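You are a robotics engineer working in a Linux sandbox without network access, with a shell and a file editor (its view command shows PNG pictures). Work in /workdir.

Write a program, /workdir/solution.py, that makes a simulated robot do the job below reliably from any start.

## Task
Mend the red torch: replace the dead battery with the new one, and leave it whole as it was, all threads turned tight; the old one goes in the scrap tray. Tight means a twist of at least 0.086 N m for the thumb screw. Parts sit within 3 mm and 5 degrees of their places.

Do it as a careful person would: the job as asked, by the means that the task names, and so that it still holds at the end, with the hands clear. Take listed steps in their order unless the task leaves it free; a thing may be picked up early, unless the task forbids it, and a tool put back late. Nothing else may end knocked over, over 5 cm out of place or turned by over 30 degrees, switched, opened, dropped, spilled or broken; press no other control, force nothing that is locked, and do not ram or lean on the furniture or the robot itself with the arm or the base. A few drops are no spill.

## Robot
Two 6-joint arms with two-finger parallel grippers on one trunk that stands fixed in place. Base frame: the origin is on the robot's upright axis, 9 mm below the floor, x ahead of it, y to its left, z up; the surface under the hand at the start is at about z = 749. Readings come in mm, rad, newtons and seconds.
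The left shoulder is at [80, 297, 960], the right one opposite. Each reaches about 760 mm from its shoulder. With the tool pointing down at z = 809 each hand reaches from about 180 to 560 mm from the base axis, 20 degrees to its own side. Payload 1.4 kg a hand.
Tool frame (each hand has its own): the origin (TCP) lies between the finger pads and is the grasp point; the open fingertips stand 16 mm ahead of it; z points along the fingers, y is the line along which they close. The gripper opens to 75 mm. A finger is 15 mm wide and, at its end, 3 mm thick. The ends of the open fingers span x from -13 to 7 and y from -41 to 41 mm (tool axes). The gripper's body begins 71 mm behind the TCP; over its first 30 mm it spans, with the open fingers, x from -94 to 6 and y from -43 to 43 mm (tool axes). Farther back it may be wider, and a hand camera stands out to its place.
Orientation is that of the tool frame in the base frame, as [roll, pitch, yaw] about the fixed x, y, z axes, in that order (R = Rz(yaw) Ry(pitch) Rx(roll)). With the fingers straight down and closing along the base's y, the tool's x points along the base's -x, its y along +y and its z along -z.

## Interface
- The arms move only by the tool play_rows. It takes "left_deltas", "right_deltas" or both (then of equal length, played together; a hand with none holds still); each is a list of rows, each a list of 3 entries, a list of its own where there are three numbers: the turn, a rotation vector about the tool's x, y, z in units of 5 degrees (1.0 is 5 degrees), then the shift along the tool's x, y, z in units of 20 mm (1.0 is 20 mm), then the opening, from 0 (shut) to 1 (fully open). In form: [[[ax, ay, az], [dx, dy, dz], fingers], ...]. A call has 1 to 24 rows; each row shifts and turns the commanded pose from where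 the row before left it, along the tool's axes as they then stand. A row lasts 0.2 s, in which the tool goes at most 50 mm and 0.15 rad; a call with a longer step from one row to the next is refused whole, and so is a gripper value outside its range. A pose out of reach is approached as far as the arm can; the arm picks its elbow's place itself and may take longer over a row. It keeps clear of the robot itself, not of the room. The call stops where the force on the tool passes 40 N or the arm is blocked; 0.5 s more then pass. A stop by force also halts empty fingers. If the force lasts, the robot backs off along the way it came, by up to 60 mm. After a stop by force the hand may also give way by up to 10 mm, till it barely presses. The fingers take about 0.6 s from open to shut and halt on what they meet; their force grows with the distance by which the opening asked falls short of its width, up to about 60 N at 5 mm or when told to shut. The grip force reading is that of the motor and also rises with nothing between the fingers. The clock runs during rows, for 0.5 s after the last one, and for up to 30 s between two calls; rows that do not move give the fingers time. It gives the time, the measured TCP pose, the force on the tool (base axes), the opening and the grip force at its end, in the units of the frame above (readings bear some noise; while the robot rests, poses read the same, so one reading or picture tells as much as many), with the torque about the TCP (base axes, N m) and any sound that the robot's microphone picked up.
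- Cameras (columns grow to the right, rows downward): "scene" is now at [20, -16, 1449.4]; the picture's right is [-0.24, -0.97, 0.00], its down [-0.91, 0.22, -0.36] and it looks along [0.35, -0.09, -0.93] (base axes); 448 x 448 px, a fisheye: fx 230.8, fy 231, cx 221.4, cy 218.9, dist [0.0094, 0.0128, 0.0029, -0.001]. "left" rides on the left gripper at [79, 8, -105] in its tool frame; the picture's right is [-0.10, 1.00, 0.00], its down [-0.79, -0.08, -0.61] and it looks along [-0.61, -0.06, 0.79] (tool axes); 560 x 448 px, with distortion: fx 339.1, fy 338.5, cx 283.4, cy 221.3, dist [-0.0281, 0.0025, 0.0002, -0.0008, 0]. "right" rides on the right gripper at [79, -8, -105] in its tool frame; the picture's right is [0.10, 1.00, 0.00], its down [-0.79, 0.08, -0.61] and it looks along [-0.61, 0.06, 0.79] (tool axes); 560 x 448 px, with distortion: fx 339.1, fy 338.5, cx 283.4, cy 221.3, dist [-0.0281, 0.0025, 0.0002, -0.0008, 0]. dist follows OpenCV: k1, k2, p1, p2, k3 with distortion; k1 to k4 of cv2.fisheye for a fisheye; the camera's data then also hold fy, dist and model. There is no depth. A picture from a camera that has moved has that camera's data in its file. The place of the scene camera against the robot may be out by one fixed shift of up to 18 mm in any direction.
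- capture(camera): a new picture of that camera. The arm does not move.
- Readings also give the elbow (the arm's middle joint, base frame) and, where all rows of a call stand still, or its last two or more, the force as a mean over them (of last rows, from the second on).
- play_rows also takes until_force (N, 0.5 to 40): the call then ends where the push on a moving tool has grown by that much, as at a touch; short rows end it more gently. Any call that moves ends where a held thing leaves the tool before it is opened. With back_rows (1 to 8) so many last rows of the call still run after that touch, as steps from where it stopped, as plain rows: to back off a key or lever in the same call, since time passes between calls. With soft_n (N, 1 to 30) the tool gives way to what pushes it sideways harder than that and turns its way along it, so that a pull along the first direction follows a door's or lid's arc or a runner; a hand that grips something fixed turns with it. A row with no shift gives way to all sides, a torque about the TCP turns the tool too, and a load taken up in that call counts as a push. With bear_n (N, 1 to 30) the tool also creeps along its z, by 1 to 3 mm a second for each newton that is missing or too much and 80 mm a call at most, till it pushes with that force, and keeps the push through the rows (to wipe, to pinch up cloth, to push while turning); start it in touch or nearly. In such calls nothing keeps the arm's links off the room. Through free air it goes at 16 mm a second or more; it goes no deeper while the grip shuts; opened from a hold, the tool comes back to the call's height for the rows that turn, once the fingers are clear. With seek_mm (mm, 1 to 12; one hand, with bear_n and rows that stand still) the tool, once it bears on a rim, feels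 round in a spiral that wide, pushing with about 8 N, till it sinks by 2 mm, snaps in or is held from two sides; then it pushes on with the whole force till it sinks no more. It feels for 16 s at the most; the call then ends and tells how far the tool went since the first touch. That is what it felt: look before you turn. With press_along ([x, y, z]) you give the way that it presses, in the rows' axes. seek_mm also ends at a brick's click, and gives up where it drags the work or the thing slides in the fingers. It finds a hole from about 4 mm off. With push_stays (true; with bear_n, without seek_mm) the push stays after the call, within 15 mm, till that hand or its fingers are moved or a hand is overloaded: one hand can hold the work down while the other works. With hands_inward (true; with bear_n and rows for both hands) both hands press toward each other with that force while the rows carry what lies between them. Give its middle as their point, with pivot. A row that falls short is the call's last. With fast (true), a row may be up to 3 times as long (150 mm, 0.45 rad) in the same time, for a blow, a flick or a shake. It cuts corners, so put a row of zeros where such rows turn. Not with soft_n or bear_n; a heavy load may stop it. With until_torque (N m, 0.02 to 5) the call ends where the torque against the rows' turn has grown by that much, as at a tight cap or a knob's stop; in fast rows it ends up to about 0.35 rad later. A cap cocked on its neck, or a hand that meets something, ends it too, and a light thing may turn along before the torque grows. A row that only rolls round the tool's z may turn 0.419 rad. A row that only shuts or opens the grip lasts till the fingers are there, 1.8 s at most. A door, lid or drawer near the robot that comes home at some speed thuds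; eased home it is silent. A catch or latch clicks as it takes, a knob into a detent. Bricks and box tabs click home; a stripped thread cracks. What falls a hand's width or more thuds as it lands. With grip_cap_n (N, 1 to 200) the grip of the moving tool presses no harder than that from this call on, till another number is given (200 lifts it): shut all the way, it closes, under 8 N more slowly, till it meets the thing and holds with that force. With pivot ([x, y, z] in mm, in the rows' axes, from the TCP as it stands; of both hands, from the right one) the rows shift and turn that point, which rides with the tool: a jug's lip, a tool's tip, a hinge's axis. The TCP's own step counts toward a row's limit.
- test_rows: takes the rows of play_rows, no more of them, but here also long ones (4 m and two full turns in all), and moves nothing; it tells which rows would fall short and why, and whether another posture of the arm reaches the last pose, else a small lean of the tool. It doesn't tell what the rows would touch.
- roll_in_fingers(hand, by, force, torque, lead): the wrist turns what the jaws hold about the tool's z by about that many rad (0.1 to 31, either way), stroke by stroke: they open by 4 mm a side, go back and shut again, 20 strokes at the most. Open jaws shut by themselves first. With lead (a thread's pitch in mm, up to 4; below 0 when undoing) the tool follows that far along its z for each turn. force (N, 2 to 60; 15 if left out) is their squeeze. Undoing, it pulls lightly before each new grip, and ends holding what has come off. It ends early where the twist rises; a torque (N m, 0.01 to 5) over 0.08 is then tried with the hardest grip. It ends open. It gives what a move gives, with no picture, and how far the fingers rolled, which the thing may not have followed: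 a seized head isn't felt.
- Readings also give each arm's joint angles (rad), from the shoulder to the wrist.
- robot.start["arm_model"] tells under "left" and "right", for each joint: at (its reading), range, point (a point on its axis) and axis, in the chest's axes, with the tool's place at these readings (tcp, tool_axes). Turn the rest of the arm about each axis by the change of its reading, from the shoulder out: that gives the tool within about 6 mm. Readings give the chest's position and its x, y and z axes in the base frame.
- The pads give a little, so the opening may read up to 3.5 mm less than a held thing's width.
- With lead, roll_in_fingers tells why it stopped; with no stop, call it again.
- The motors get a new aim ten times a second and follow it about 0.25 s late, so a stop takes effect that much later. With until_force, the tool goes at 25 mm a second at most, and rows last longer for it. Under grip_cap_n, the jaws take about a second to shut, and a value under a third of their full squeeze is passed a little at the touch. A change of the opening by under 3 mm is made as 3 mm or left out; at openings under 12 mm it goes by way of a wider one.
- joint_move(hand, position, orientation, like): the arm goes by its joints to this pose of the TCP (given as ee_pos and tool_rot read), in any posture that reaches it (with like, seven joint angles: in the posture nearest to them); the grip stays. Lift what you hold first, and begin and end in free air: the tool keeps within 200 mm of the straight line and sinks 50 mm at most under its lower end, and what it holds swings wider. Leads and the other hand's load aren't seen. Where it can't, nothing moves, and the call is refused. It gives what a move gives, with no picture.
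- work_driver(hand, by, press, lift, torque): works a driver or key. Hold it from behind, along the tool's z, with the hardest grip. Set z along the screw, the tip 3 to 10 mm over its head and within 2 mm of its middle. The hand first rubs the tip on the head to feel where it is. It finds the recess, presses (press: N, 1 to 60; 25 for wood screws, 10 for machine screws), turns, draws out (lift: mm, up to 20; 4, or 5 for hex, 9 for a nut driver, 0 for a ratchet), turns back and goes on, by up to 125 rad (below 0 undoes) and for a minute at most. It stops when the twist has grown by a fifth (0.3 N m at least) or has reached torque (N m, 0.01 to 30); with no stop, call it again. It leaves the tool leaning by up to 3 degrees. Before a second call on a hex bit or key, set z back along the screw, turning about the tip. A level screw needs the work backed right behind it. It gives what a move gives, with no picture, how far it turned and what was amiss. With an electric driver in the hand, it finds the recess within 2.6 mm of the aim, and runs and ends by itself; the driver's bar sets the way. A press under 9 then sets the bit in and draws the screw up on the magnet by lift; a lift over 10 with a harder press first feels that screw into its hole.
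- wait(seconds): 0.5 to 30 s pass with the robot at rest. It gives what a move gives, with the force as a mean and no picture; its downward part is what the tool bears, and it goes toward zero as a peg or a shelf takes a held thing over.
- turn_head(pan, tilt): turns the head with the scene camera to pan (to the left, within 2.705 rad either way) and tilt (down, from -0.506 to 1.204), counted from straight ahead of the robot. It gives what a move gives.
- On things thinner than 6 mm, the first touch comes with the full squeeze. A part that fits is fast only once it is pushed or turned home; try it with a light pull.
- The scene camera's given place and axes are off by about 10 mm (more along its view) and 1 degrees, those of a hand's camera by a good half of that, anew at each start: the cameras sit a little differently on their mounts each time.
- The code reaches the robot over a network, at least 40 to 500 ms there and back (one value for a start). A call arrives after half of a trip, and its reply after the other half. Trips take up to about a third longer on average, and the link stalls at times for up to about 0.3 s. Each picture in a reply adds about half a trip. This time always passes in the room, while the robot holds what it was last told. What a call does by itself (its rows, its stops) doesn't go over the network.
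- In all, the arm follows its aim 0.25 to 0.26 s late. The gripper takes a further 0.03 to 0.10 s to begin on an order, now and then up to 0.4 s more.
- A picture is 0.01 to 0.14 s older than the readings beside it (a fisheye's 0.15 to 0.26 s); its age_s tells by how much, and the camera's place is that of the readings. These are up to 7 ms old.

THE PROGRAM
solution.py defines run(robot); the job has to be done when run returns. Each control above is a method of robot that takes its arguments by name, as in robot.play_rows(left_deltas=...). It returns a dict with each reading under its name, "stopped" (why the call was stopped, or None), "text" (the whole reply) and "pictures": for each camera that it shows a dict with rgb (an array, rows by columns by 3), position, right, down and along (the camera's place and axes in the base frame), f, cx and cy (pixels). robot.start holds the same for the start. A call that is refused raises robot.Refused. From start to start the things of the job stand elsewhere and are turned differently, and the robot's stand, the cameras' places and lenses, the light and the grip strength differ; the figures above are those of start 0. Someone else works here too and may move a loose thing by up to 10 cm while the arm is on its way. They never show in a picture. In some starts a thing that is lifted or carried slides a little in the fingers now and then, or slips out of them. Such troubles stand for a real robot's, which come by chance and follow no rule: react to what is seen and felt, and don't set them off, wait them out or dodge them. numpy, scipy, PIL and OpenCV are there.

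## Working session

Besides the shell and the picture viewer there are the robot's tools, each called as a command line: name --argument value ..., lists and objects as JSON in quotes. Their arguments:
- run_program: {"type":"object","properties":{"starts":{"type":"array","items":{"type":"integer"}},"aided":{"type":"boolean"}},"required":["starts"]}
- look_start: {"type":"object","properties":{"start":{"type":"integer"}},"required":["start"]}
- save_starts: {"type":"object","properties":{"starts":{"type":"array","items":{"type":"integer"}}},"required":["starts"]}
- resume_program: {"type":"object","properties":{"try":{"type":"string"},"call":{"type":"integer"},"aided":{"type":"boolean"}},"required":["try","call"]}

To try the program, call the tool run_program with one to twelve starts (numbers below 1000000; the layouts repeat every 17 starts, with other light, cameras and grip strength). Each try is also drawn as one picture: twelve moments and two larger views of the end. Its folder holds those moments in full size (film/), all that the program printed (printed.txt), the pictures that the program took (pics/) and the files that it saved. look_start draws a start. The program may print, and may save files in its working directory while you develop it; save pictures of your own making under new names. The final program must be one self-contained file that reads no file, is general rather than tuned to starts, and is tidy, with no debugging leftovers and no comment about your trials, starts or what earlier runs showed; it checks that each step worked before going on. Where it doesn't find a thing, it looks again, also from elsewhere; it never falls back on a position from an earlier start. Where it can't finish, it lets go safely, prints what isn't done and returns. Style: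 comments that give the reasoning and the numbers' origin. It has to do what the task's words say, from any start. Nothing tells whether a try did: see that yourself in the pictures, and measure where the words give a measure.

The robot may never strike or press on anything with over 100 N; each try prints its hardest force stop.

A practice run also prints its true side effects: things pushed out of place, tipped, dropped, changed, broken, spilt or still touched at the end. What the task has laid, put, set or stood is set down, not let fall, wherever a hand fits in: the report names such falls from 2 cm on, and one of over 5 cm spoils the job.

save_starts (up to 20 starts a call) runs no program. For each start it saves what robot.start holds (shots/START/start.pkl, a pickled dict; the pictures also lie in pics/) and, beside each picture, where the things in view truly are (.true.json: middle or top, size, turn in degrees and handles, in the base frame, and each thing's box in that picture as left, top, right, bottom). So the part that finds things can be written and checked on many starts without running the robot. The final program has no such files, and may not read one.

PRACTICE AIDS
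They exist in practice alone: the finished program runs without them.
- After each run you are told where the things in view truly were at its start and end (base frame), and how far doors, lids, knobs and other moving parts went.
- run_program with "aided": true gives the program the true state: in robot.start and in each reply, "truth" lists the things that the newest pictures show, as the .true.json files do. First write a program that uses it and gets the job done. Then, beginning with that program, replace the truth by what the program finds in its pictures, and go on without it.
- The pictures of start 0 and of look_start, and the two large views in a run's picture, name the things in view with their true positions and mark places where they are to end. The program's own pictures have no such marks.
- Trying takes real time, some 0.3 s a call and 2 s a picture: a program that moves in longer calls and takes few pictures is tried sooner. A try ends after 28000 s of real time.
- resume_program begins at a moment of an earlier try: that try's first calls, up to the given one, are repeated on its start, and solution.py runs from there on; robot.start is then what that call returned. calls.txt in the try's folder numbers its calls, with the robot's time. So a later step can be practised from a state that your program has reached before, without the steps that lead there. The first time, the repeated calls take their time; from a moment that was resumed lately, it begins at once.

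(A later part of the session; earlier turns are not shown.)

```bash
cd /workdir && cat src/30_pictures.py src/40_belief.py
```

```text
# ---------------------------------------------------------------------------------------------
# Pictures and their edges
# ---------------------------------------------------------------------------------------------

class Picture:
    """A hand camera's picture with its lens, and for each pixel how well it fits each model colour."""

    def __init__(self, data, hand):
        self.camera = hand + " camera"
        self.focal = np.array([data["f"], data.get("fy", data["f"])])
        self.centre = np.array([data["cx"], data["cy"]])
        self.dist = np.asarray(data.get("dist", np.zeros(5)), float)
        rgb = np.asarray(data["rgb"], np.float32)
        self.size = np.array(rgb.shape[1::-1])
        # The neutral grey gripper always fills the middle of the bottom rows.
        grey = np.median(rgb[-10:, 200:360].reshape(-1, 3), axis=0) + 4
        self.rgb = cv2.GaussianBlur(np.float32(rgb * np.clip(grey.mean() / grey, 0.75, 1.35)), (0, 0), 0.6)
        self.fits = self.colour_fits(self.rgb)

    @staticmethod
    def colour_fits(rgb):
        """Chroma is judged apart from brightness, since the arms shade the work. Typical
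        (redness, yellowness): red case (0.55, 0), wood (0.14, 0.14), battery (0.07, 0.35)."""
        r, g, b = np.moveaxis(rgb, -1, 0)
        total = r + g + b + 30
        redness, yellowness = (r - g) / total, (g - b) / total
        neutral = ramp(redness, 0.3, 0.12) * ramp(yellowness, 0.15, 0.07)
        fits = np.ones((UNSURE + 1,) + r.shape, np.float32)
        fits[RED] = ramp(redness - np.maximum(yellowness, 0), 0.1, 0.28)
        fits[DARK] = neutral * ramp(total, 480, 300)
        fits[PALE] = ramp(redness, 0.25, 0.1) * ramp(yellowness, 0.25, 0.12) * ramp(total, 170, 320)
        fits[METAL] = ramp(redness, 0.4, 0.15) * ramp(yellowness, 0.14, 0.07)
        fits[YELLOW] = ramp(yellowness - 0.5 * np.abs(redness), 0.11, 0.19)
        fits[WOOD] = (ramp(yellowness, 0.04, 0.09) * ramp(redness, 0.03, 0.08)
                      * (1 - fits[RED]) * (1 - fits[YELLOW]))
        return fits

    def project(self, X):
        xy = X[..., :2] / np.maximum(X[..., 2:], 1e-3)
        r2 = np.minimum((xy ** 2).sum(-1, keepdims=True), 3)  # the polynomial only holds inside the picture
        k, tangential = self.dist, self.dist[[3, 2]]
        radial = np.polyval([k[4], k[1], k[0], 1], r2) + 2 * (np.clip(xy, -2, 2) @ tangential)[..., None]
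        return (xy * radial + r2 * tangential) * self.focal + self.centre

    def rays(self, pixels):
        xy = ((np.asarray(pixels, float) - self.centre) / self.focal).reshape(-1, 1, 2)
        xy = cv2.undistortPoints(xy, np.eye(3), self.dist)[:, 0] if len(xy) else np.zeros((0, 2))
        return unit(np.c_[xy, np.ones(len(xy))])

    def shows(self, pixels, margin=4):
        return ((pixels > margin) & (pixels < self.size - 1 - margin)).all(-1)

    def sample(self, pixels):
        return cv2.remap(self.rgb, pixels.astype(np.float32), None, cv2.INTER_LINEAR,
                         borderMode=cv2.BORDER_REPLICATE)


def edge_fit(inner, outer, rgb_in, rgb_out, fit_in, fit_out, inner_outside):
    """How well two colours on either side of an edge agree with the model's, from 0 to 1."""
    light_in, light_out = rgb_in.max(-1) + 8, rgb_out.max(-1) + 8
    contrast = ramp(norm(rgb_in - rgb_out) / (light_in + light_out), 0.02, 0.22)
    darker = np.isin(inner, (DARK, SHADE)).astype(int) - np.isin(outer, (DARK, SHADE))
    polarity = np.where(darker == 0, 1, ramp(darker * np.log(light_out / light_in), -0.1, 0.15))
    # Against an unknown background a strong colour must at least end at the edge.
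    ends = np.where((outer == ANY) & np.isin(inner, (RED, YELLOW, WOOD)), 1 - 0.9 * inner_outside, 1)
    return contrast * polarity * ends * (0.05 + 0.95 * fit_in) * (0.15 + 0.85 * fit_out)


class Edges:
    """Points along the edges of one shape that a picture should show, and the picture's edges
    near each of them. 'scene' holds all that may hide them, the shape itself included."""

    SIDE = 2.5  # px from an edge to where its blur has died out

    def __init__(self, picture, shape, T, scene, spacing=4.0):
        self.picture = picture
        i, j, face_a, face_b, solid = shape.edges.T
        facing = shape.planes[:, :3] @ inv(T)[:3, 3] + shape.planes[:, 3] > 0
        sharp = (shape.planes[face_a, :3] * shape.planes[face_b, :3]).sum(1) < 0.75
        weight = np.where(facing[face_a] != facing[face_b], shape.outline[solid],
                          shape.creases[solid] * (facing[face_a] & sharp))
        corners = apply(T, shape.points)
        weight = weight * (corners[i, 2] > 15) * (corners[j, 2] > 15)
        length = np.minimum(norm(picture.project(corners[i]) - picture.project(corners[j])), 900)
        ends = np.cumsum(length * (weight > 0))
        along = np.arange(spacing / 2, ends[-1], spacing)
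        e = np.searchsorted(ends, along)
        share = ((ends[e] - along) / length[e])[:, None]
        points = shape.points[i[e]] * share + shape.points[j[e]] * (1 - share)
        X = apply(T, points)
        pixels = picture.project(X)
        tangent = unit(picture.project(X + 0.1 * unit(corners[j[e]] - corners[i[e]])) - pixels)
        across = np.c_[-tangent[:, 1], tangent[:, 0]]
        outward = (shape.planes[face_a[e], :3] + shape.planes[face_b[e], :3]) @ T[:3, :3].T
        across *= np.where(((picture.project(X + 0.1 * outward) - pixels) * across).sum(1) < 0, -1, 1)[:, None]
        keep = np.flatnonzero(picture.shows(pixels))

        # Four rays across each edge tell whether it is hidden and what lies on its two sides.
        steps = np.array([-self.SIDE, -0.3, 0.3, self.SIDE])[:, None, None]
        rays = picture.rays((pixels[keep] + steps * across[keep]).reshape(-1, 2))
        distance, colour, normal = (a.reshape(4, len(keep), *a.shape[1:]) for a in cast(scene, rays))
        own = norm(X[keep])
        same_face = (normal[1] * normal[2]).sum(1) > 0.75
        slack = 1 + 0.002 * own / (np.abs((normal[1:3] * unit(X[keep])).sum(-1)) + 0.01)
        good = ((distance[1:3] > own - slack).all(0) & (colour[1] == shape.colour[solid[e[keep]]])
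                & (colour[0] == colour[1]) & (colour[2] == colour[3]) & (colour[2] != UNSURE)
                & ~((colour[1] == colour[2]) & same_face & (distance[2] < own + 6)))
        keep = keep[good]
        self.inner, self.outer = colour[1, good], colour[2, good]
        self.points, self.pixels, self.across = points[keep], pixels[keep], across[keep]
        # Between two faces of one colour an edge shows only by its shading.
        self.weight = weight[e[keep]] * np.where(self.inner == self.outer, 0.4, 1)
        self.source = i[e[keep]], j[e[keep]], share[keep]  #DEV

    def __len__(self):
        return len(self.points)

    def match(self, poses):
        """The mean agreement of the picture with these edges at each of many poses."""
        picture, out = self.picture, []
        for part in np.array_split(poses, 1 + len(poses) * len(self) // 200000):
            pixels = picture.project(self.points @ part[:, :3, :3].transpose(0, 2, 1) + part[:, None, :3, 3])
            (u0, v0), (u1, v1) = (
                np.moveaxis(np.clip(np.rint(pixels + s * self.across), 0, picture.size - 1).astype(int), -1, 0)
                for s in (-self.SIDE, self.SIDE))
            fit = edge_fit(self.inner, self.outer, picture.rgb[v0, u0], picture.rgb[v1, u1],
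                           picture.fits[self.inner, v0, u0], picture.fits[self.outer, v1, u1],
                           picture.fits[self.inner, v1, u1])
            out.append(fit @ self.weight / (self.weight.sum() + 1e-9))
        return np.concatenate(out)

    def search(self, reach):
        """Keeps the best four picture edges within 'reach' px of each point."""
        self.offsets = self.scores = np.zeros((len(self), 4))
        if not len(self):
            return self
        steps = np.arange(-reach - 3, reach + 3.1, 0.5)
        line = self.pixels[:, None] + steps[:, None] * self.across[:, None]
        tangent = (self.across[:, ::-1] * [1, -1])[:, None]
        rgb = sum(self.picture.sample(line + t * tangent) for t in (-1.2, 0, 1.2)) / 3
        slope = np.zeros(rgb.shape[:2])
        slope[:, 2:-2] = norm(rgb[:, 4:] - rgb[:, :-4])
        fits, rows = Picture.colour_fits(rgb), np.arange(len(self))
        inner, outer = fits[self.inner, rows], fits[self.outer, rows]
        before, here, after = slope[:, 4:-6], slope[:, 5:-5], slope[:, 6:-4]
        score = edge_fit(self.inner[:, None], self.outer[:, None], rgb[:, :-10], rgb[:, 10:],
                         inner[:, :-10], outer[:, 10:], inner[:, 10:])
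        # A real edge has most of its step within 2 px; a shadow's or a highlight's is softer.
        score *= ramp(here / (norm(rgb[:, 10:] - rgb[:, :-10]) + 1e-6), 0.38, 0.5)
        score *= (here > before) & (here >= after)
        peak = steps[5:-5] + 0.25 * np.clip((after - before) / (2 * here - before - after + 1e-9), -1, 1)
        best = np.argsort(-score * (1 - 0.5 * np.abs(steps[5:-5]) / reach), axis=1)[:, :4]
        self.offsets, self.scores = peak[rows[:, None], best], score[rows[:, None], best]
        return self

    def residuals(self, T, width):
        """For the shape at T: each point's distance in px from its likeliest picture edge, how
        far that edge is trusted, and how the distance changes with T @ from_vector(v)."""
        X = apply(T, self.points)
        pixels = self.picture.project(X)
        misses = ((pixels - self.pixels) * self.across).sum(1)[:, None] - self.offsets
        trust = self.scores / (1 + (misses / width) ** 2) ** 2
        rows, best = np.arange(len(self)), trust.argmax(1)
        gradient = np.stack([((self.picture.project(X + 0.01 * axis) - pixels) * self.across).sum(1) * 100
                             for axis in T[:3, :3].T], axis=1)
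        return misses[rows, best], trust[rows, best], np.c_[gradient, np.cross(self.points, gradient) * DEG]

    def agreement(self, T):
        """The share of the points that have a fitting picture edge within 1.2 px."""
        miss, trust, _ = self.residuals(T, 2.0)
        return float(self.weight @ ((np.abs(miss) < 1.2) & (trust > 0.12)) / (self.weight.sum() + 1e-9))


class Match:
    """The poses of some shapes that suit a picture best. They are searched in whitened
    coordinates z: 'root' @ z tells how far each shape lies from its expected pose."""

    MODEL_ERROR = np.eye(6) * 0.15 ** 2  # no number of edge points tells a pose better (mm, degrees)

    def __init__(self, picture, shapes, expected, root, others, z=None):
        self.picture, self.shapes, self.expected, self.others = picture, shapes, expected, others
        self.roots = np.split(root, len(shapes))
        self.z, self.share = np.zeros(len(root)) if z is None else z, 0.0
        self.found = self.edges(4.0)
        self.count = sum(map(len, self.found))
        if self.count < 8:
            return
        if z is None:
            self.z = self.coarse_search(self.edges(max(2.0, self.count / 50)))
        for reach, widths in ((7, (5, 3, 2, 1.5)), (4, (1.5, 1, 1))):
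            self.found = [e.search(reach) for e in self.edges(4.0 if self.count > 150 else 2.5)]
            for width in widths:
                self.refine(width)
        self.share = float(np.average([e.agreement(T) for e, T in zip(self.found, self.poses)],
                                      weights=[e.weight.sum() + 1e-9 for e in self.found]))

    @property
    def poses(self):
        return [T @ from_vector(L @ self.z) for T, L in zip(self.expected, self.roots)]

    def edges(self, spacing):
        own = list(zip(self.shapes, self.poses))
        return [Edges(self.picture, shape, T, own + self.others, spacing) for shape, T in own]

    def coarse_search(self, found):
        """Tries poses drawn from the prior, then ever closer round the best of them."""
        parts = [(e, T, L) for e, T, L in zip(found, self.expected, self.roots) if len(e)]
        blur = max((np.percentile(norm(e.search(1).residuals(T, 1)[2] @ L), 80) for e, T, L in parts), default=0)
        if blur < 2:
            return self.z
        random, best, step = np.random.default_rng(0), self.z[None], 1.2
        total = sum(e.weight.sum() for e in found)
        draws = int(np.clip(30 * blur ** 2, 400, 4000))
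        while step * blur > 0.8:
            tries = np.vstack([best, best[np.arange(draws) % len(best)] + step * random.normal(size=(draws, len(self.z)))])
            score = -0.003 * norm(tries) ** 2
            for e, T, L in parts:
                moves = np.tile(np.eye(4), (len(tries), 1, 1))
                moves[:, :3, 3] = tries @ L[:3].T
                moves[:, :3, :3] = Rotation.from_rotvec(tries @ L[3:].T * DEG).as_matrix()
                score = score + e.match(T @ moves) * e.weight.sum() / total
            best, step, draws = tries[np.argsort(-score)[:12]], step * 0.55, 500
        return best[0]

    def refine(self, width):
        """One Gauss-Newton step."""
        self.information, pull = np.eye(len(self.z)), self.z.copy()
        for e, T, L in zip(self.found, self.poses, self.roots):
            miss, trust, slope = e.residuals(T, width)
            weighted = slope.T * trust * e.weight
            soften = np.linalg.inv(np.eye(6) + weighted @ slope @ self.MODEL_ERROR)
            self.information += L.T @ soften @ weighted @ slope @ L
            pull += L.T @ soften @ weighted @ miss
        self.z = self.z - np.linalg.solve(self.information, pull)

    def filling(self):
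        """The share of the first shape's visible face that has its colour."""
        shape, T, picture = self.shapes[0], self.poses[0], self.picture
        corners = np.clip(picture.project(apply(T, shape.points)), 0, picture.size - 1)
        pixels = np.stack(np.meshgrid(*np.linspace(corners.min(0), corners.max(0), 24).T), -1).reshape(-1, 2).astype(int)
        rays = picture.rays(pixels)
        distance, colour, _ = cast([(shape, T)], rays)
        seen = distance < cast(self.others, rays)[0]
        return float(picture.fits[colour, pixels[:, 1], pixels[:, 0]][seen].sum() / (seen.sum() + 1))


def edge_field(rgb):
    """How strong an edge runs through each pixel, as the two parts of its doubled direction."""
    light = np.log(np.float32(rgb) + 10)
    gx, gy = (cv2.Sobel(light, -1, *order) / 8 for order in ((1, 0), (0, 1)))
    xx, yy, xy = (gx * gx).sum(-1), (gy * gy).sum(-1), (gx * gy).sum(-1)
    return [cv2.GaussianBlur(part / (xx + yy + 0.07 ** 2), (0, 0), 0.8) for part in (xx - yy, 2 * xy)]


def likely_places(picture, view, shape, region, others, count):
    """Searches a plane for a shape that lies on it. The picture is warped to a top view and
    compared with the shape's top view at every turn. 'view' is the plane's frame in the camera's."""
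    (x0, x1), (y0, y1) = region
    radius = norm(shape.points[:, :2]).max()
    step = np.clip(radius / 16, 2, 4)
    u = step * np.arange(-int(radius / step) - 5, int(radius / step) + 6)
    grid = np.stack(np.meshgrid(u, u, [-1e4]), -1).reshape(-1, 3)
    distance, colour, _ = (a.reshape(len(u), len(u), -1)[..., 0] for a in shape.cast(1e4 * UP, unit(grid)))
    inside = np.isfinite(distance)
    around = cv2.dilate(np.uint8(inside), np.ones((9, 9))) - inside
    main = np.bincount(colour[inside]).argmax()

    height = 1e4 - np.median(distance[inside & (cv2.dilate(around, np.ones((3, 3))) > 0)])
    ground = np.stack(np.meshgrid(np.arange(x0, x1, step), np.arange(y0, y1, step), [height]), -1)[:, :, 0]
    X = apply(view, ground)
    pixels = picture.project(X)
    seen = picture.shows(pixels) & (X[..., 2] > 20)
    seen[seen] = cast(others, unit(X[seen]))[0] > norm(X[seen]) + 40
    top = picture.sample(pixels)
    fits = np.where(seen, Picture.colour_fits(top), np.float32(0.3))
    field = [part * cv2.erode(np.uint8(seen), np.ones((3, 3))) for part in edge_field(top)]

    def turned(mask, yaw):
        return cv2.warpAffine(np.float32(mask), cv2.getRotationMatrix2D((len(u) // 2,) * 2, -yaw, 1), mask.shape)

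    def compared(image, kernel):
        return cv2.filter2D(image, -1, kernel, borderType=cv2.BORDER_CONSTANT)

    yaws = np.linspace(0, 360, 4 * int(radius / step / 1.5 + 1), endpoint=False)
    scores = np.zeros((len(yaws),) + seen.shape, np.float32)
    for score, yaw in zip(scores, yaws):
        for c in np.unique(colour[inside]):
            score += compared(fits[c], turned((colour == c) / inside.sum() - (c == main) * around / around.sum() / 2, yaw))
        outline = edge_field(100 * turned(inside, yaw)[..., None].repeat(3, -1) + 50)
        score += sum(map(compared, field, outline)) / np.hypot(*outline).sum()
    places = []
    for _ in range(count):
        k, row, column = np.unravel_index(scores.argmax(), scores.shape)
        places.append(shift(*ground[row, column, :2]) @ turn("z", yaws[k]))
        similar = np.abs(wrap(yaws - yaws[k])) < 35
        scores[similar] -= 9 * (norm(ground - ground[row, column]) < radius / 2)
    return places
# ---------------------------------------------------------------------------------------------
# What the robot believes: one Kalman filter over its own errors and the poses of the things
# ---------------------------------------------------------------------------------------------

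def adjoint(T):
    """Carries a small motion (mm, degrees) from the frame T to the frame that T is given in."""
    A = np.zeros((6, 6))
    A[:3, :3] = A[3:, 3:] = T[:3, :3]
    A[:3, 3:] = np.cross(T[:3, 3], T[:3, :3].T).T * DEG
    return A


def spread(mm, degrees):
    return np.r_[np.broadcast_to(mm, 3), np.broadcast_to(degrees, 3)].astype(float)


class Belief:
    """A tree of frames with one joint covariance. A hand's frame hangs on its arm, whose true
    joint angles are the read ones plus an offset and a sag under the hand's weight. Every
    picture therefore also calibrates the arm that took it."""

    PLAY = spread(0.6, 0.18)  # what that arm model leaves over: backlash and reading noise

    def __init__(self):
        self.value, self.parent, self.index, self.shape = {}, {}, {}, {}
        self.cov = np.zeros((0, 0))
        self.read, self.opening, self.load = {}, {}, dict.fromkeys(SIDE, 0.0)
        self.put("cradle", np.eye(4), spread(0, 0))
        for hand in SIDE:
            self.put(hand + " base", np.eye(4), spread(6, 0.3))
            self.put(hand + " offsets", np.zeros(6), [0.7, 0.7, 1.2, 2, 2, 2.5])
            self.put(hand + " sag", np.array([0, 0, 0.1, 0.6, 0.6, 0]), [0, 0.1, 0.15, 0.4, 0.4, 0])
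            self.put(hand, np.eye(4), self.PLAY)
            self.put(hand + " camera", camera_mount(hand), spread([3.5, 3.5, 6], 0.35), hand)

    def put(self, name, value, sigma, parent=None):
        """Forgets all about a frame and starts it anew."""
        if name not in self.index:
            self.index[name] = slice(len(self.cov), len(self.cov) + 6)
            self.cov = np.pad(self.cov, (0, 6))
        self.value[name], self.parent[name] = value, parent
        self.cov[self.index[name]] = self.cov[:, self.index[name]] = 0
        self.loosen(name, sigma)

    def loosen(self, name, sigma):
        i = self.index[name]
        self.cov[i, i] += np.diag(np.square(sigma) + 1e-6)

    def attach(self, name, parent, sigma):
        self.put(name, self.pose(name, parent), sigma, parent)

    def take_reading(self, hand, T, opening):
        step = to_vector(inv(self.read.get(hand, T)) @ T)
        way = norm(step[:3]) + 3 * norm(step[3:])
        if way > 0.05:
            # The play found at one place holds less the farther the hand goes from there.
            kept, i = 0.85 * np.exp(-way / 120), self.index[hand]
            self.value[hand] = from_vector(kept * to_vector(self.value[hand]))
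            self.cov[i] *= kept
            self.cov[:, i] *= kept
            self.loosen(hand, self.PLAY * np.sqrt(1 - kept ** 2))
        self.read[hand], self.opening[hand] = T, opening

    def burden(self, hand, q):
        """The joints' torques from the hand's weight, some 13 N just below the wrist, and its load."""
        return -13 * torques(hand, q, WRIST + 35 * UP)[:, 2] - self.load[hand] * torques(hand, q, TIP * UP)[:, 2]

    def arm(self, hand):
        """Where the tool is by its reading, before play, and the Jacobian of that."""
        q = inverse(hand, self.read[hand])[0]
        burden = self.burden(hand, q)
        T, points, axes = forward(hand, q + self.value[hand + " offsets"] + self.value[hand + " sag"] * burden)
        base, J = self.locate(hand + " base")
        twists = adjoint(base) @ np.c_[np.cross(points, axes) * DEG, axes].T
        J[:, self.index[hand + " offsets"]] = twists
        J[:, self.index[hand + " sag"]] = twists * burden
        return base @ T @ inv(forward(hand, q)[0]) @ self.read[hand], J

    def locate(self, name):
        """A frame's pose in the base frame, and how it moves there with the filter's state."""
        if name is None:
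            return np.eye(4), np.zeros((6, len(self.cov)))
        T, J = self.arm(name) if name in SIDE else self.locate(self.parent[name])
        T = T @ self.value[name]
        J[:, self.index[name]] = adjoint(T)
        return T, J

    def pose(self, name, frame="cradle"):
        """The torch's cradle is fixed to the bench, so all work is planned in its frame."""
        return inv(self.locate(frame)[0]) @ self.locate(name)[0]

    def relative(self, name, frame):
        """The pose in another frame, and its Jacobian in the thing's own axes."""
        (T, J), (F, JF) = self.locate(name), self.locate(frame)
        return inv(F) @ T, adjoint(inv(T)) @ (J - JF)

    def sigma(self, name, frame):
        J = self.relative(name, frame)[1]
        return np.sqrt(np.diag(J @ self.cov @ J.T))

    def rides_on(self, name, carriers):
        return name is not None and (name in carriers or self.rides_on(self.parent[name], carriers))

    def skin(self, name, frame):
        """Points on a thing and on all that rides on it."""
        return np.vstack([apply(self.pose(other, frame), shape.skin)
                          for other, shape in self.shape.items() if self.rides_on(other, [name])])

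    def scene(self, view, without=()):
        """The hands and the things, but for those named, each with its pose seen from 'view'."""
        shapes = {**self.shape, **{hand: gripper(hand, round(self.opening[hand]), False) for hand in SIDE}}
        return [(shape, inv(view) @ self.pose(name)) for name, shape in shapes.items() if name not in without]

    def fit(self, picture, names, enough=0.45, shapes=None, near=None):
        """Fits the named things to a picture, from the poses 'near' if given. Returns the share
        of their edges that it shows, and learns from it only if that is enough."""
        shapes = shapes or [self.shape[name] for name in names]
        poses, jacobians = zip(*(self.relative(name, picture.camera) for name in names))
        # Only the things' poses before the camera are searched. The rest of the state follows
        # by its correlation with them.
        J = np.vstack(jacobians)
        root = np.linalg.cholesky(J @ self.cov @ J.T + 1e-6 * np.eye(len(J)))

        def whitened(goals):
            rest = [to_vector(inv(self.pose(name, picture.camera)) @ T) for name, T in zip(names, goals)]
            return np.linalg.solve(root.T @ root + 0.01 * np.eye(len(J)), root.T @ np.concatenate(rest))

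        match = Match(picture, shapes, poses, root, self.scene(self.pose(picture.camera), names), near and whitened(near))
        share = match.share * (ramp(match.filling(), 0.3, 0.6) if len(names) == 1 and match.share else 1)
        dev_fit(self, picture, names, match, root @ match.z, share, enough)  #DEV
        if share >= enough:
            gain = np.linalg.solve(root, J @ self.cov).T
            self.cov = self.cov - gain @ (np.eye(len(J)) - np.linalg.inv(match.information)) @ gain.T
            self.cov = (self.cov + self.cov.T) / 2
            self.correct(gain @ match.z)
            # A large correction is not quite linear: a second step lands on the fitted poses.
            self.correct(gain @ whitened(match.poses))
        return share

    def correct(self, step):
        for name, i in self.index.items():
            old = self.value[name]
            self.value[name] = old + step[i] if old.ndim == 1 else old @ from_vector(step[i])


def detect(picture, view, shape, region, others, doubt, count=5):
    """Matches of a shape on a plane, the best first. 'doubt' is the spread of a first guess."""
    matches = [Match(picture, [shape], [view @ T], np.diag(doubt), others)
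               for T in likely_places(picture, view, shape, region, others, count)]
    for match in matches:
        # A few edges fit anywhere, so a shape that is mostly hidden counts for less.
        whole = len(Edges(picture, shape, match.poses[0], [(shape, match.poses[0])]))
        shown = picture.shows(picture.project(apply(match.poses[0], shape.skin))).mean()
        match.share *= ramp(match.filling(), 0.45, 0.8) * ramp(shown * match.count / (whole + 1), 0.1, 0.6)
    return sorted(matches, key=lambda match: -match.share)
```

```bash
cd /workdir && cat src/50_arms.py src/55_seeing.py
```

```text
# ---------------------------------------------------------------------------------------------
# Moving the arms
# ---------------------------------------------------------------------------------------------

class Trouble(Exception):
    """A step did not work out."""


class Space:
    """The things that a hand has to keep clear of: all but those named and what rides on them."""

    def __init__(self, belief, without):
        self.things = [(shape, inv(belief.pose(name)))
                       for name, shape in belief.shape.items() if not belief.rides_on(name, without)]

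    def gap(self, points):
        return min((shape.gap(apply(T, points)) for shape, T in self.things), default=40)


class Arm:
    """One arm. It is told true poses in the cradle's frame and commands what leads there. Its
    joints are springs, so a push is set by how far the command lies beyond the tool."""

    def __init__(self, rig, hand):
        self.rig, self.hand, self.belief = rig, hand, rig.belief
        self.command = self.read  # rows count from the last commanded pose
        self.jaws = FULL_OPENING
        self.lag = np.zeros(6)  # degrees by which the joints lately came to rest off their command
        self.held = None

    @property
    def read(self):
        return self.belief.read[self.hand]

    @property
    def pose(self):
        return self.belief.pose(self.hand)

    @property
    def base(self):
        return self.belief.pose(self.hand + " base")

    @property
    def shoulder(self):
        return apply(self.base, shoulder(self.hand))

    @property
    def opening(self):
        return self.belief.opening[self.hand]

    def joints(self, T):
        # An elbow that is bent by less than 12 degrees gains only 3 mm of reach.
        q, stretch = inverse(self.hand, inv(self.base) @ T @ inv(self.belief.value[self.hand]), 12)
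        return q - self.belief.value[self.hand + " offsets"], stretch

    def room(self, T):
        """Degrees or mm left to the nearest limit, for one pose or many."""
        q, stretch = self.joints(T)
        return np.minimum(np.minimum(q - JOINT_LOW, JOINT_HIGH - q).min(-1), stretch)

    def give(self, q):
        """The degrees that each joint gives way for each newton that the fingertips exert."""
        return torques(self.hand, q, TIP * UP) @ self.base[:3, :3].T / STIFFNESS[:, None]

    def aim(self, T, push=0 * UP):
        """The command that makes the tool exert the force 'push' at T."""
        q = self.joints(T)[0]
        q = (q - self.belief.value[self.hand + " sag"] * self.belief.burden(self.hand, q) - self.lag
             + self.give(q) @ (push + self.belief.load[self.hand] * UP))
        return forward(self.hand, np.clip(q, JOINT_LOW, JOINT_HIGH))[0]

    def strain(self):
        """How far the joints lie behind their command beyond lag and load, and their give."""
        q = inverse(self.hand, self.read)[0]
        give = self.give(q)
        return inverse(self.hand, self.command)[0] + self.lag - q - give[:, 2] * self.belief.load[self.hand], give

    @property
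    def push(self):
        """The force that the tool exerts. The springs tell it far better than the motors do."""
        strain, give = self.strain()
        return np.linalg.lstsq(give, strain, rcond=None)[0]

    def play(self, steps, **options):
        """Plays rows through a list of (command, opening)."""
        limits = (140, 25) if options.get("fast") else (48, 8.5)  # just under a row's
        starts = [self.command] + [T for T, _ in steps]
        steps = [(P, jaws) for start, (T, jaws) in zip(starts, steps) for P in line(start, T, *limits)]
        for first in range(0, len(steps), 24):
            rows, last = [], self.command
            for T, jaws in steps[first:first + 24]:
                v = to_vector(inv(last) @ T).round(5)
                rows.append([(v[3:] / 5).tolist(), (v[:3] / 20).tolist(), float(jaws) / FULL_OPENING])
                last = T
            self.command = last  #DEV
            reply = self.rig.call("play_rows", **{self.hand + "_deltas": rows}, **options)
            self.command, self.jaws = last, jaws
            if reply["stopped"] or "out of reach" in reply["text"]:
                self.command = self.read  # the robot then counts from where the tool has got to
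                raise Trouble(f"the {self.hand} arm stopped: {reply['stopped'] or 'out of reach'}")

    def follow(self, poses, jaws=None):
        """Moves through free air, and learns the joints' lag from where they come to rest."""
        self.play([(self.aim(T), self.jaws if jaws is None else jaws) for T in poses])
        self.lag = np.clip(self.lag - 0.7 * self.strain()[0], -1.5, 1.5)

    def move(self, T, mm=25.0, jaws=None):
        self.follow(line(self.pose, T, mm, 7), jaws)

    def settle(self, T, within=0.8, tries=4):
        for _ in range(tries):
            miss = (self.pose - T)[:3] @ [0, 0, TIP, 1]
            if norm(miss * [1, 1, 0.5]) < within:
                break
            self.move(T, 12)

    def press(self, T, push, mm=6.0, jaws=None, **options):
        """Moves in touch with something, to T or as far toward it as the force 'push' gets."""
        jaws = self.jaws if jaws is None else jaws
        self.play([(P, jaws) for P in line(self.command, self.aim(T, push), mm, 3)], **options)

    def grip(self, jaws, force=None):
        self.play([(self.command, jaws)] * 2, **({} if force is None else {"grip_cap_n": force}))

    def travel(self, goal, jaws=None):
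        """To 'goal' with all joints turning evenly, which keeps them in range, and lifted just
        enough to clear the things: what slips out on the way has little height to fall."""
        jaws = self.jaws if jaws is None else jaws
        space, base = Space(self.belief, [self.hand]), self.base
        points = [hand_points(self.hand, round(max(width, self.opening * bool(self.held)))) for width in (self.jaws, jaws)]
        points = np.vstack(points + ([self.belief.skin(self.held, self.hand)] if self.held else []))

        def lift(T):
            X = apply(T, points)
            lowest = max(0, 42 - X[:, 2].min())  # over low things that have no model
            return next((h for h in lowest + np.arange(0, 150, 5) if space.gap(X + h * UP) > 16), 150)

        a, b = (inverse(self.hand, inv(base) @ T, 12)[0] for T in (self.pose, goal))
        n = int(max(np.abs(b - a).max() / 7, np.abs(b - a)[:3].max() / 4)) + 2
        way = [base @ forward(self.hand, q)[0] for q in np.linspace(a, b, n)]
        # Each lift begins a step early, lasts a step longer and then slopes off.
        apart = np.abs(np.arange(n)[:, None] - np.arange(n))
        lifts = (np.array([lift(T) for T in way]) - 20 * np.maximum(apart - 1, 0)).max(1)
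        if lifts[0] > 12:
            self.move(raised(way[0], lifts[0]))
        self.follow([raised(T, h) for T, h in zip(way[1:-1], lifts[1:])] + [raised(goal, lifts[-1])]
                    + line(raised(goal, lifts[-1]), goal, 25, 7), jaws)

    def view(self, point, distance, pitch=0.0, swing=0.0):
        """A pose from which the camera sees a point just short of the fingertips."""
        yaw = bearing(point - self.shoulder) + swing
        poses = []
        for lean in np.arange(pitch, 56, 5):
            T = turn("z", -swing) @ pointing(yaw, lean) @ turn("z", -swing)
            T = shift(*(point - apply(T @ camera_mount(self.hand), distance * unit(np.array([0, -0.25, 1]))))) @ T
            poses.append(raised(T, max(0, 130 - T[2, 3])))
        return poses[np.minimum(self.room(np.array(poses)), 8).argmax()]

    def look(self):
        return Picture(self.rig.call("capture", camera=self.hand)["pictures"][self.hand], self.hand)


class Rig:
    """The robot with its belief and with all that it has heard."""

    def __init__(self, robot):
        self.robot, self.readings, self.belief, self.sounds = robot, {}, Belief(), []
        self.note(robot.start)
        self.arms = self.left, self.right = Arm(self, "left"), Arm(self, "right")
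        self.bench = Bench()

    def note(self, reply):
        self.readings.update(reply)
        if reply.get("heard"):
            self.sounds.append(str(reply["heard"]))
        for hand in SIDE:
            T = shift(*self.readings[hand + "_ee_pos"])
            T[:3, :3] = Rotation.from_euler("xyz", self.readings[hand + "_tool_rot"]).as_matrix()
            self.belief.take_reading(hand, T, self.readings[hand + "_opening"])

    def call(self, control, **arguments):
        try:
            reply = getattr(self.robot, control)(**arguments)
        except self.robot.Refused as refusal:
            raise Trouble(f"{control} was refused: {refusal}") from refusal
        self.note(reply)
        dev_call(self, control, arguments, reply)  #DEV
        return reply

    def other(self, arm):
        return self.right if arm is self.left else self.left
# ---------------------------------------------------------------------------------------------
# Finding the things and keeping track of them
# ---------------------------------------------------------------------------------------------

LYING = spread([1, 1, 0.3], [0.3, 0.3, 1])  # how well a thing just set down on the bench is known
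SEATED = spread(0.05, 0.05)


class Bench:
    """Which points round the cradle have been seen to be bare bench."""

    def __init__(self):
        self.grid = np.stack(np.meshgrid(np.arange(-400, 301, 10.0), np.arange(-300, 131, 10.0), [0.0]), -1)[:, :, 0]
        self.votes = np.zeros(self.grid.shape[:2])
        self.kept = []  # outlines that are kept free for setting the batteries down on their way

    def note(self, belief, picture):
        view = belief.pose(picture.camera)
        X = apply(inv(view), self.grid)
        pixels = picture.project(X)
        seen = picture.shows(pixels) & (X[..., 2] > 20)
        seen[seen] = np.isinf(cast(belief.scene(view), unit(X[seen]))[0])
        # Most of what lies near the cradle is bench. Shadows change its brightness but not its hue.
        near = seen & (norm(self.grid) < 220)
        if near.sum() > 100:
            colour = np.log(picture.sample(pixels) + 5)
            colour -= np.median(colour[near], axis=0)
            alike = (np.ptp(colour, axis=-1) < 0.14) & (np.abs(colour.mean(-1)) < 0.7)
            self.votes += seen * np.where(alike, 1, -1)

    def clearance(self, points, taken):
        """The distance from each point to the nearest that is taken or isn't known to be bare."""
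        bare = np.pad(np.uint8(self.votes > 0), 1)

        def cells(p):
            cell = np.clip(np.rint((p - self.grid[0, 0])[..., :2] / 10) + 1, 0, np.array(bare.shape[::-1]) - 1)
            return cell[..., 1].astype(int), cell[..., 0].astype(int)

        bare[cells(taken)] = 0
        return 10 * cv2.distanceTransform(bare, cv2.DIST_L2, 5)[cells(points)]


def add(belief, name, shape, T, sigma, parent="cradle"):
    belief.put(name, T, sigma, parent)
    belief.shape[name] = shape


def see(arm, *apart):
    """Takes a picture and fits the cradle and the torch to it, but for the parts named."""
    belief, picture = arm.belief, arm.look()
    covered = belief.parent["cover"] == "body"
    names = ["cradle", "body"] + (["cover", "clip", *SCREWS] if covered else [])
    belief.fit(picture, [name for name in names if not belief.rides_on(name, apart)])
    return picture


def jolted(belief):
    """The torch lies loose in its cradle: a touch can slide it along, or roll it a little."""
    belief.loosen("body", spread([1.5, 0.8, 0.1], [0.7, 0.1, 0.4]))


def rest_pose(arm):
    """The arm drawn in, 250 mm from its shoulder and toward its own end of the bench."""
    toward = np.array([-300, 100, 0] if arm.hand == "left" else [200, -125, 0]) - arm.shoulder
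    return shift(*(arm.shoulder[:2] + 250 * unit(toward[:2])), 240) @ pointing(bearing(toward), 20)


def rest(arm):
    if norm((arm.pose - rest_pose(arm))[:3, 3]) > 30:
        arm.travel(rest_pose(arm), None if arm.held else FULL_OPENING)


def go(arm, T, jaws=None):
    """Travels with the other arm out of the way."""
    rest(arm.rig.other(arm))
    arm.travel(T, jaws)


def find_torch(rig):
    """Finds the torch in the hand cameras, swinging the arms about their shoulders if need be."""
    belief = rig.belief
    pictures = [Picture(rig.robot.start["pictures"][arm.hand], arm.hand) for arm in rig.arms]
    for arm, picture in zip(rig.arms, pictures):
        # The fingers in a picture tell how the camera sits on its mount.
        belief.fit(picture, [arm.hand], shapes=[gripper(arm.hand, arm.opening, True)])

    def views():
        yield from pictures[::-1]
        for swing, arm in itertools.product((25, -50, 25), rig.arms):
            arm.move(shift(*arm.shoulder) @ turn("z", swing) @ shift(*-arm.shoulder) @ arm.pose)
            yield arm.look()

    for picture in views():
        view = belief.pose(picture.camera)
        plane = inv(view) @ shift(0, 0, 740)  # the bench is within about 10 mm of that height
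        match = detect(picture, plane, WHOLE_TORCH, ((200, 750), (-450, 500)), belief.scene(view),
                       spread([6, 6, 10], [2, 2, 3]), 3)[0]
        if match.share > 0.68:  # other things reach 0.55 at most
            T = view @ match.poses[0]
            add(belief, "cradle", CRADLE, shift(*T[:3, 3]) @ turn("z", yaw_of(T)), spread(40, [0.05, 0.05, 10]), None)
            if belief.fit(picture, ["cradle"], shapes=[WHOLE_TORCH], near=match.poses) > 0.6:
                return
            del belief.shape["cradle"]
            belief.put("cradle", np.eye(4), spread(0, 0))
    raise Trouble("the torch is nowhere in sight")


def survey(rig):
    """Looks at the torch from several sides with each hand, which calibrates the arms."""
    belief = rig.belief
    find_torch(rig)
    add(belief, "body", BODY, shift(0, 0, SPLIT), spread([1, 1, 0.1], [0.5, 0.1, 0.5]))
    for name in ("cover", "lamp", "keeper", "dead battery"):
        add(belief, name, PARTS[name].shape, PARTS[name].seat, SEATED, "body")
    add(belief, "clip", CLIP, CLIP_SEAT, spread(0.3, 0.3), "cover")
    for name, T in SCREWS.items():
        add(belief, name, SCREW, T, spread(0.2, 0.1), "cover")
    rig.bench.note(belief, see(rig.left))
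    rig.bench.note(belief, see(rig.right))
    for arm in rig.arms[::-1]:
        for point, distance, swing in (((-60, -90, 0), 360, -40), ((-90, -60, 0), 340, 35), ((-20, 0, 50), 210, 0)):
            go(arm, arm.view(np.array(point), distance, swing=swing))
            rig.bench.note(belief, see(arm))
        if belief.sigma("body", arm.hand)[:3].max() > 1.5:
            raise Trouble(f"the {arm.hand} camera can't make out the torch")


def spot(rig, picture, name, shape, around):
    """Searches a picture for a thing that lies on the bench within 250 mm of the pose 'around'."""
    belief = rig.belief
    view = belief.pose(picture.camera)
    riders = [other for other in belief.shape if belief.rides_on(other, [name])]
    x, y = around[:2, 3]
    matches = detect(picture, inv(view), shape, ((x - 250, x + 250), (y - 250, y + 250)), belief.scene(view, riders),
                     spread([4, 4, 2], [1, 1, 5]), 6)
    # Of the two ways round that look nearly alike, the one nearer to how it lay is likelier.
    match = max(matches, key=lambda m: m.share + 0.04 * (inv(around) @ view @ m.poses[0])[0, 0])
    dev_spot(name, [(m.share, view @ m.poses[0]) for m in matches])  #DEV
    if match.share < 0.6:
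        return False
    T = view @ match.poses[0]
    add(belief, name, shape, shift(*T[:2, 3]) @ turn("z", yaw_of(T)), LYING * [8, 8, 1, 1, 1, 4])
    return belief.fit(picture, [name], near=match.poses) > 0.5


def find(rig, name, shape, around):
    """Looks for a thing with both hands in turn, first round 'around' and then all over the bench."""
    elsewhere = [np.array([x, y, 0.0]) for x in (-220, 0, 200) for y in (-130, 110)]
    for point in [around[:3, 3]] + sorted(elsewhere, key=lambda p: norm(p - around[:3, 3])):
        for arm in sorted(rig.arms, key=lambda a: norm(a.shoulder - point)):
            T = arm.view(point, 320)
            if not arm.held and arm.room(T) > 0:
                go(arm, T, FULL_OPENING)
                if spot(rig, see(arm), name, shape, shift(*(point - around[:3, 3])) @ around):
                    return
    raise Trouble(f"the {name} is nowhere in sight")
```

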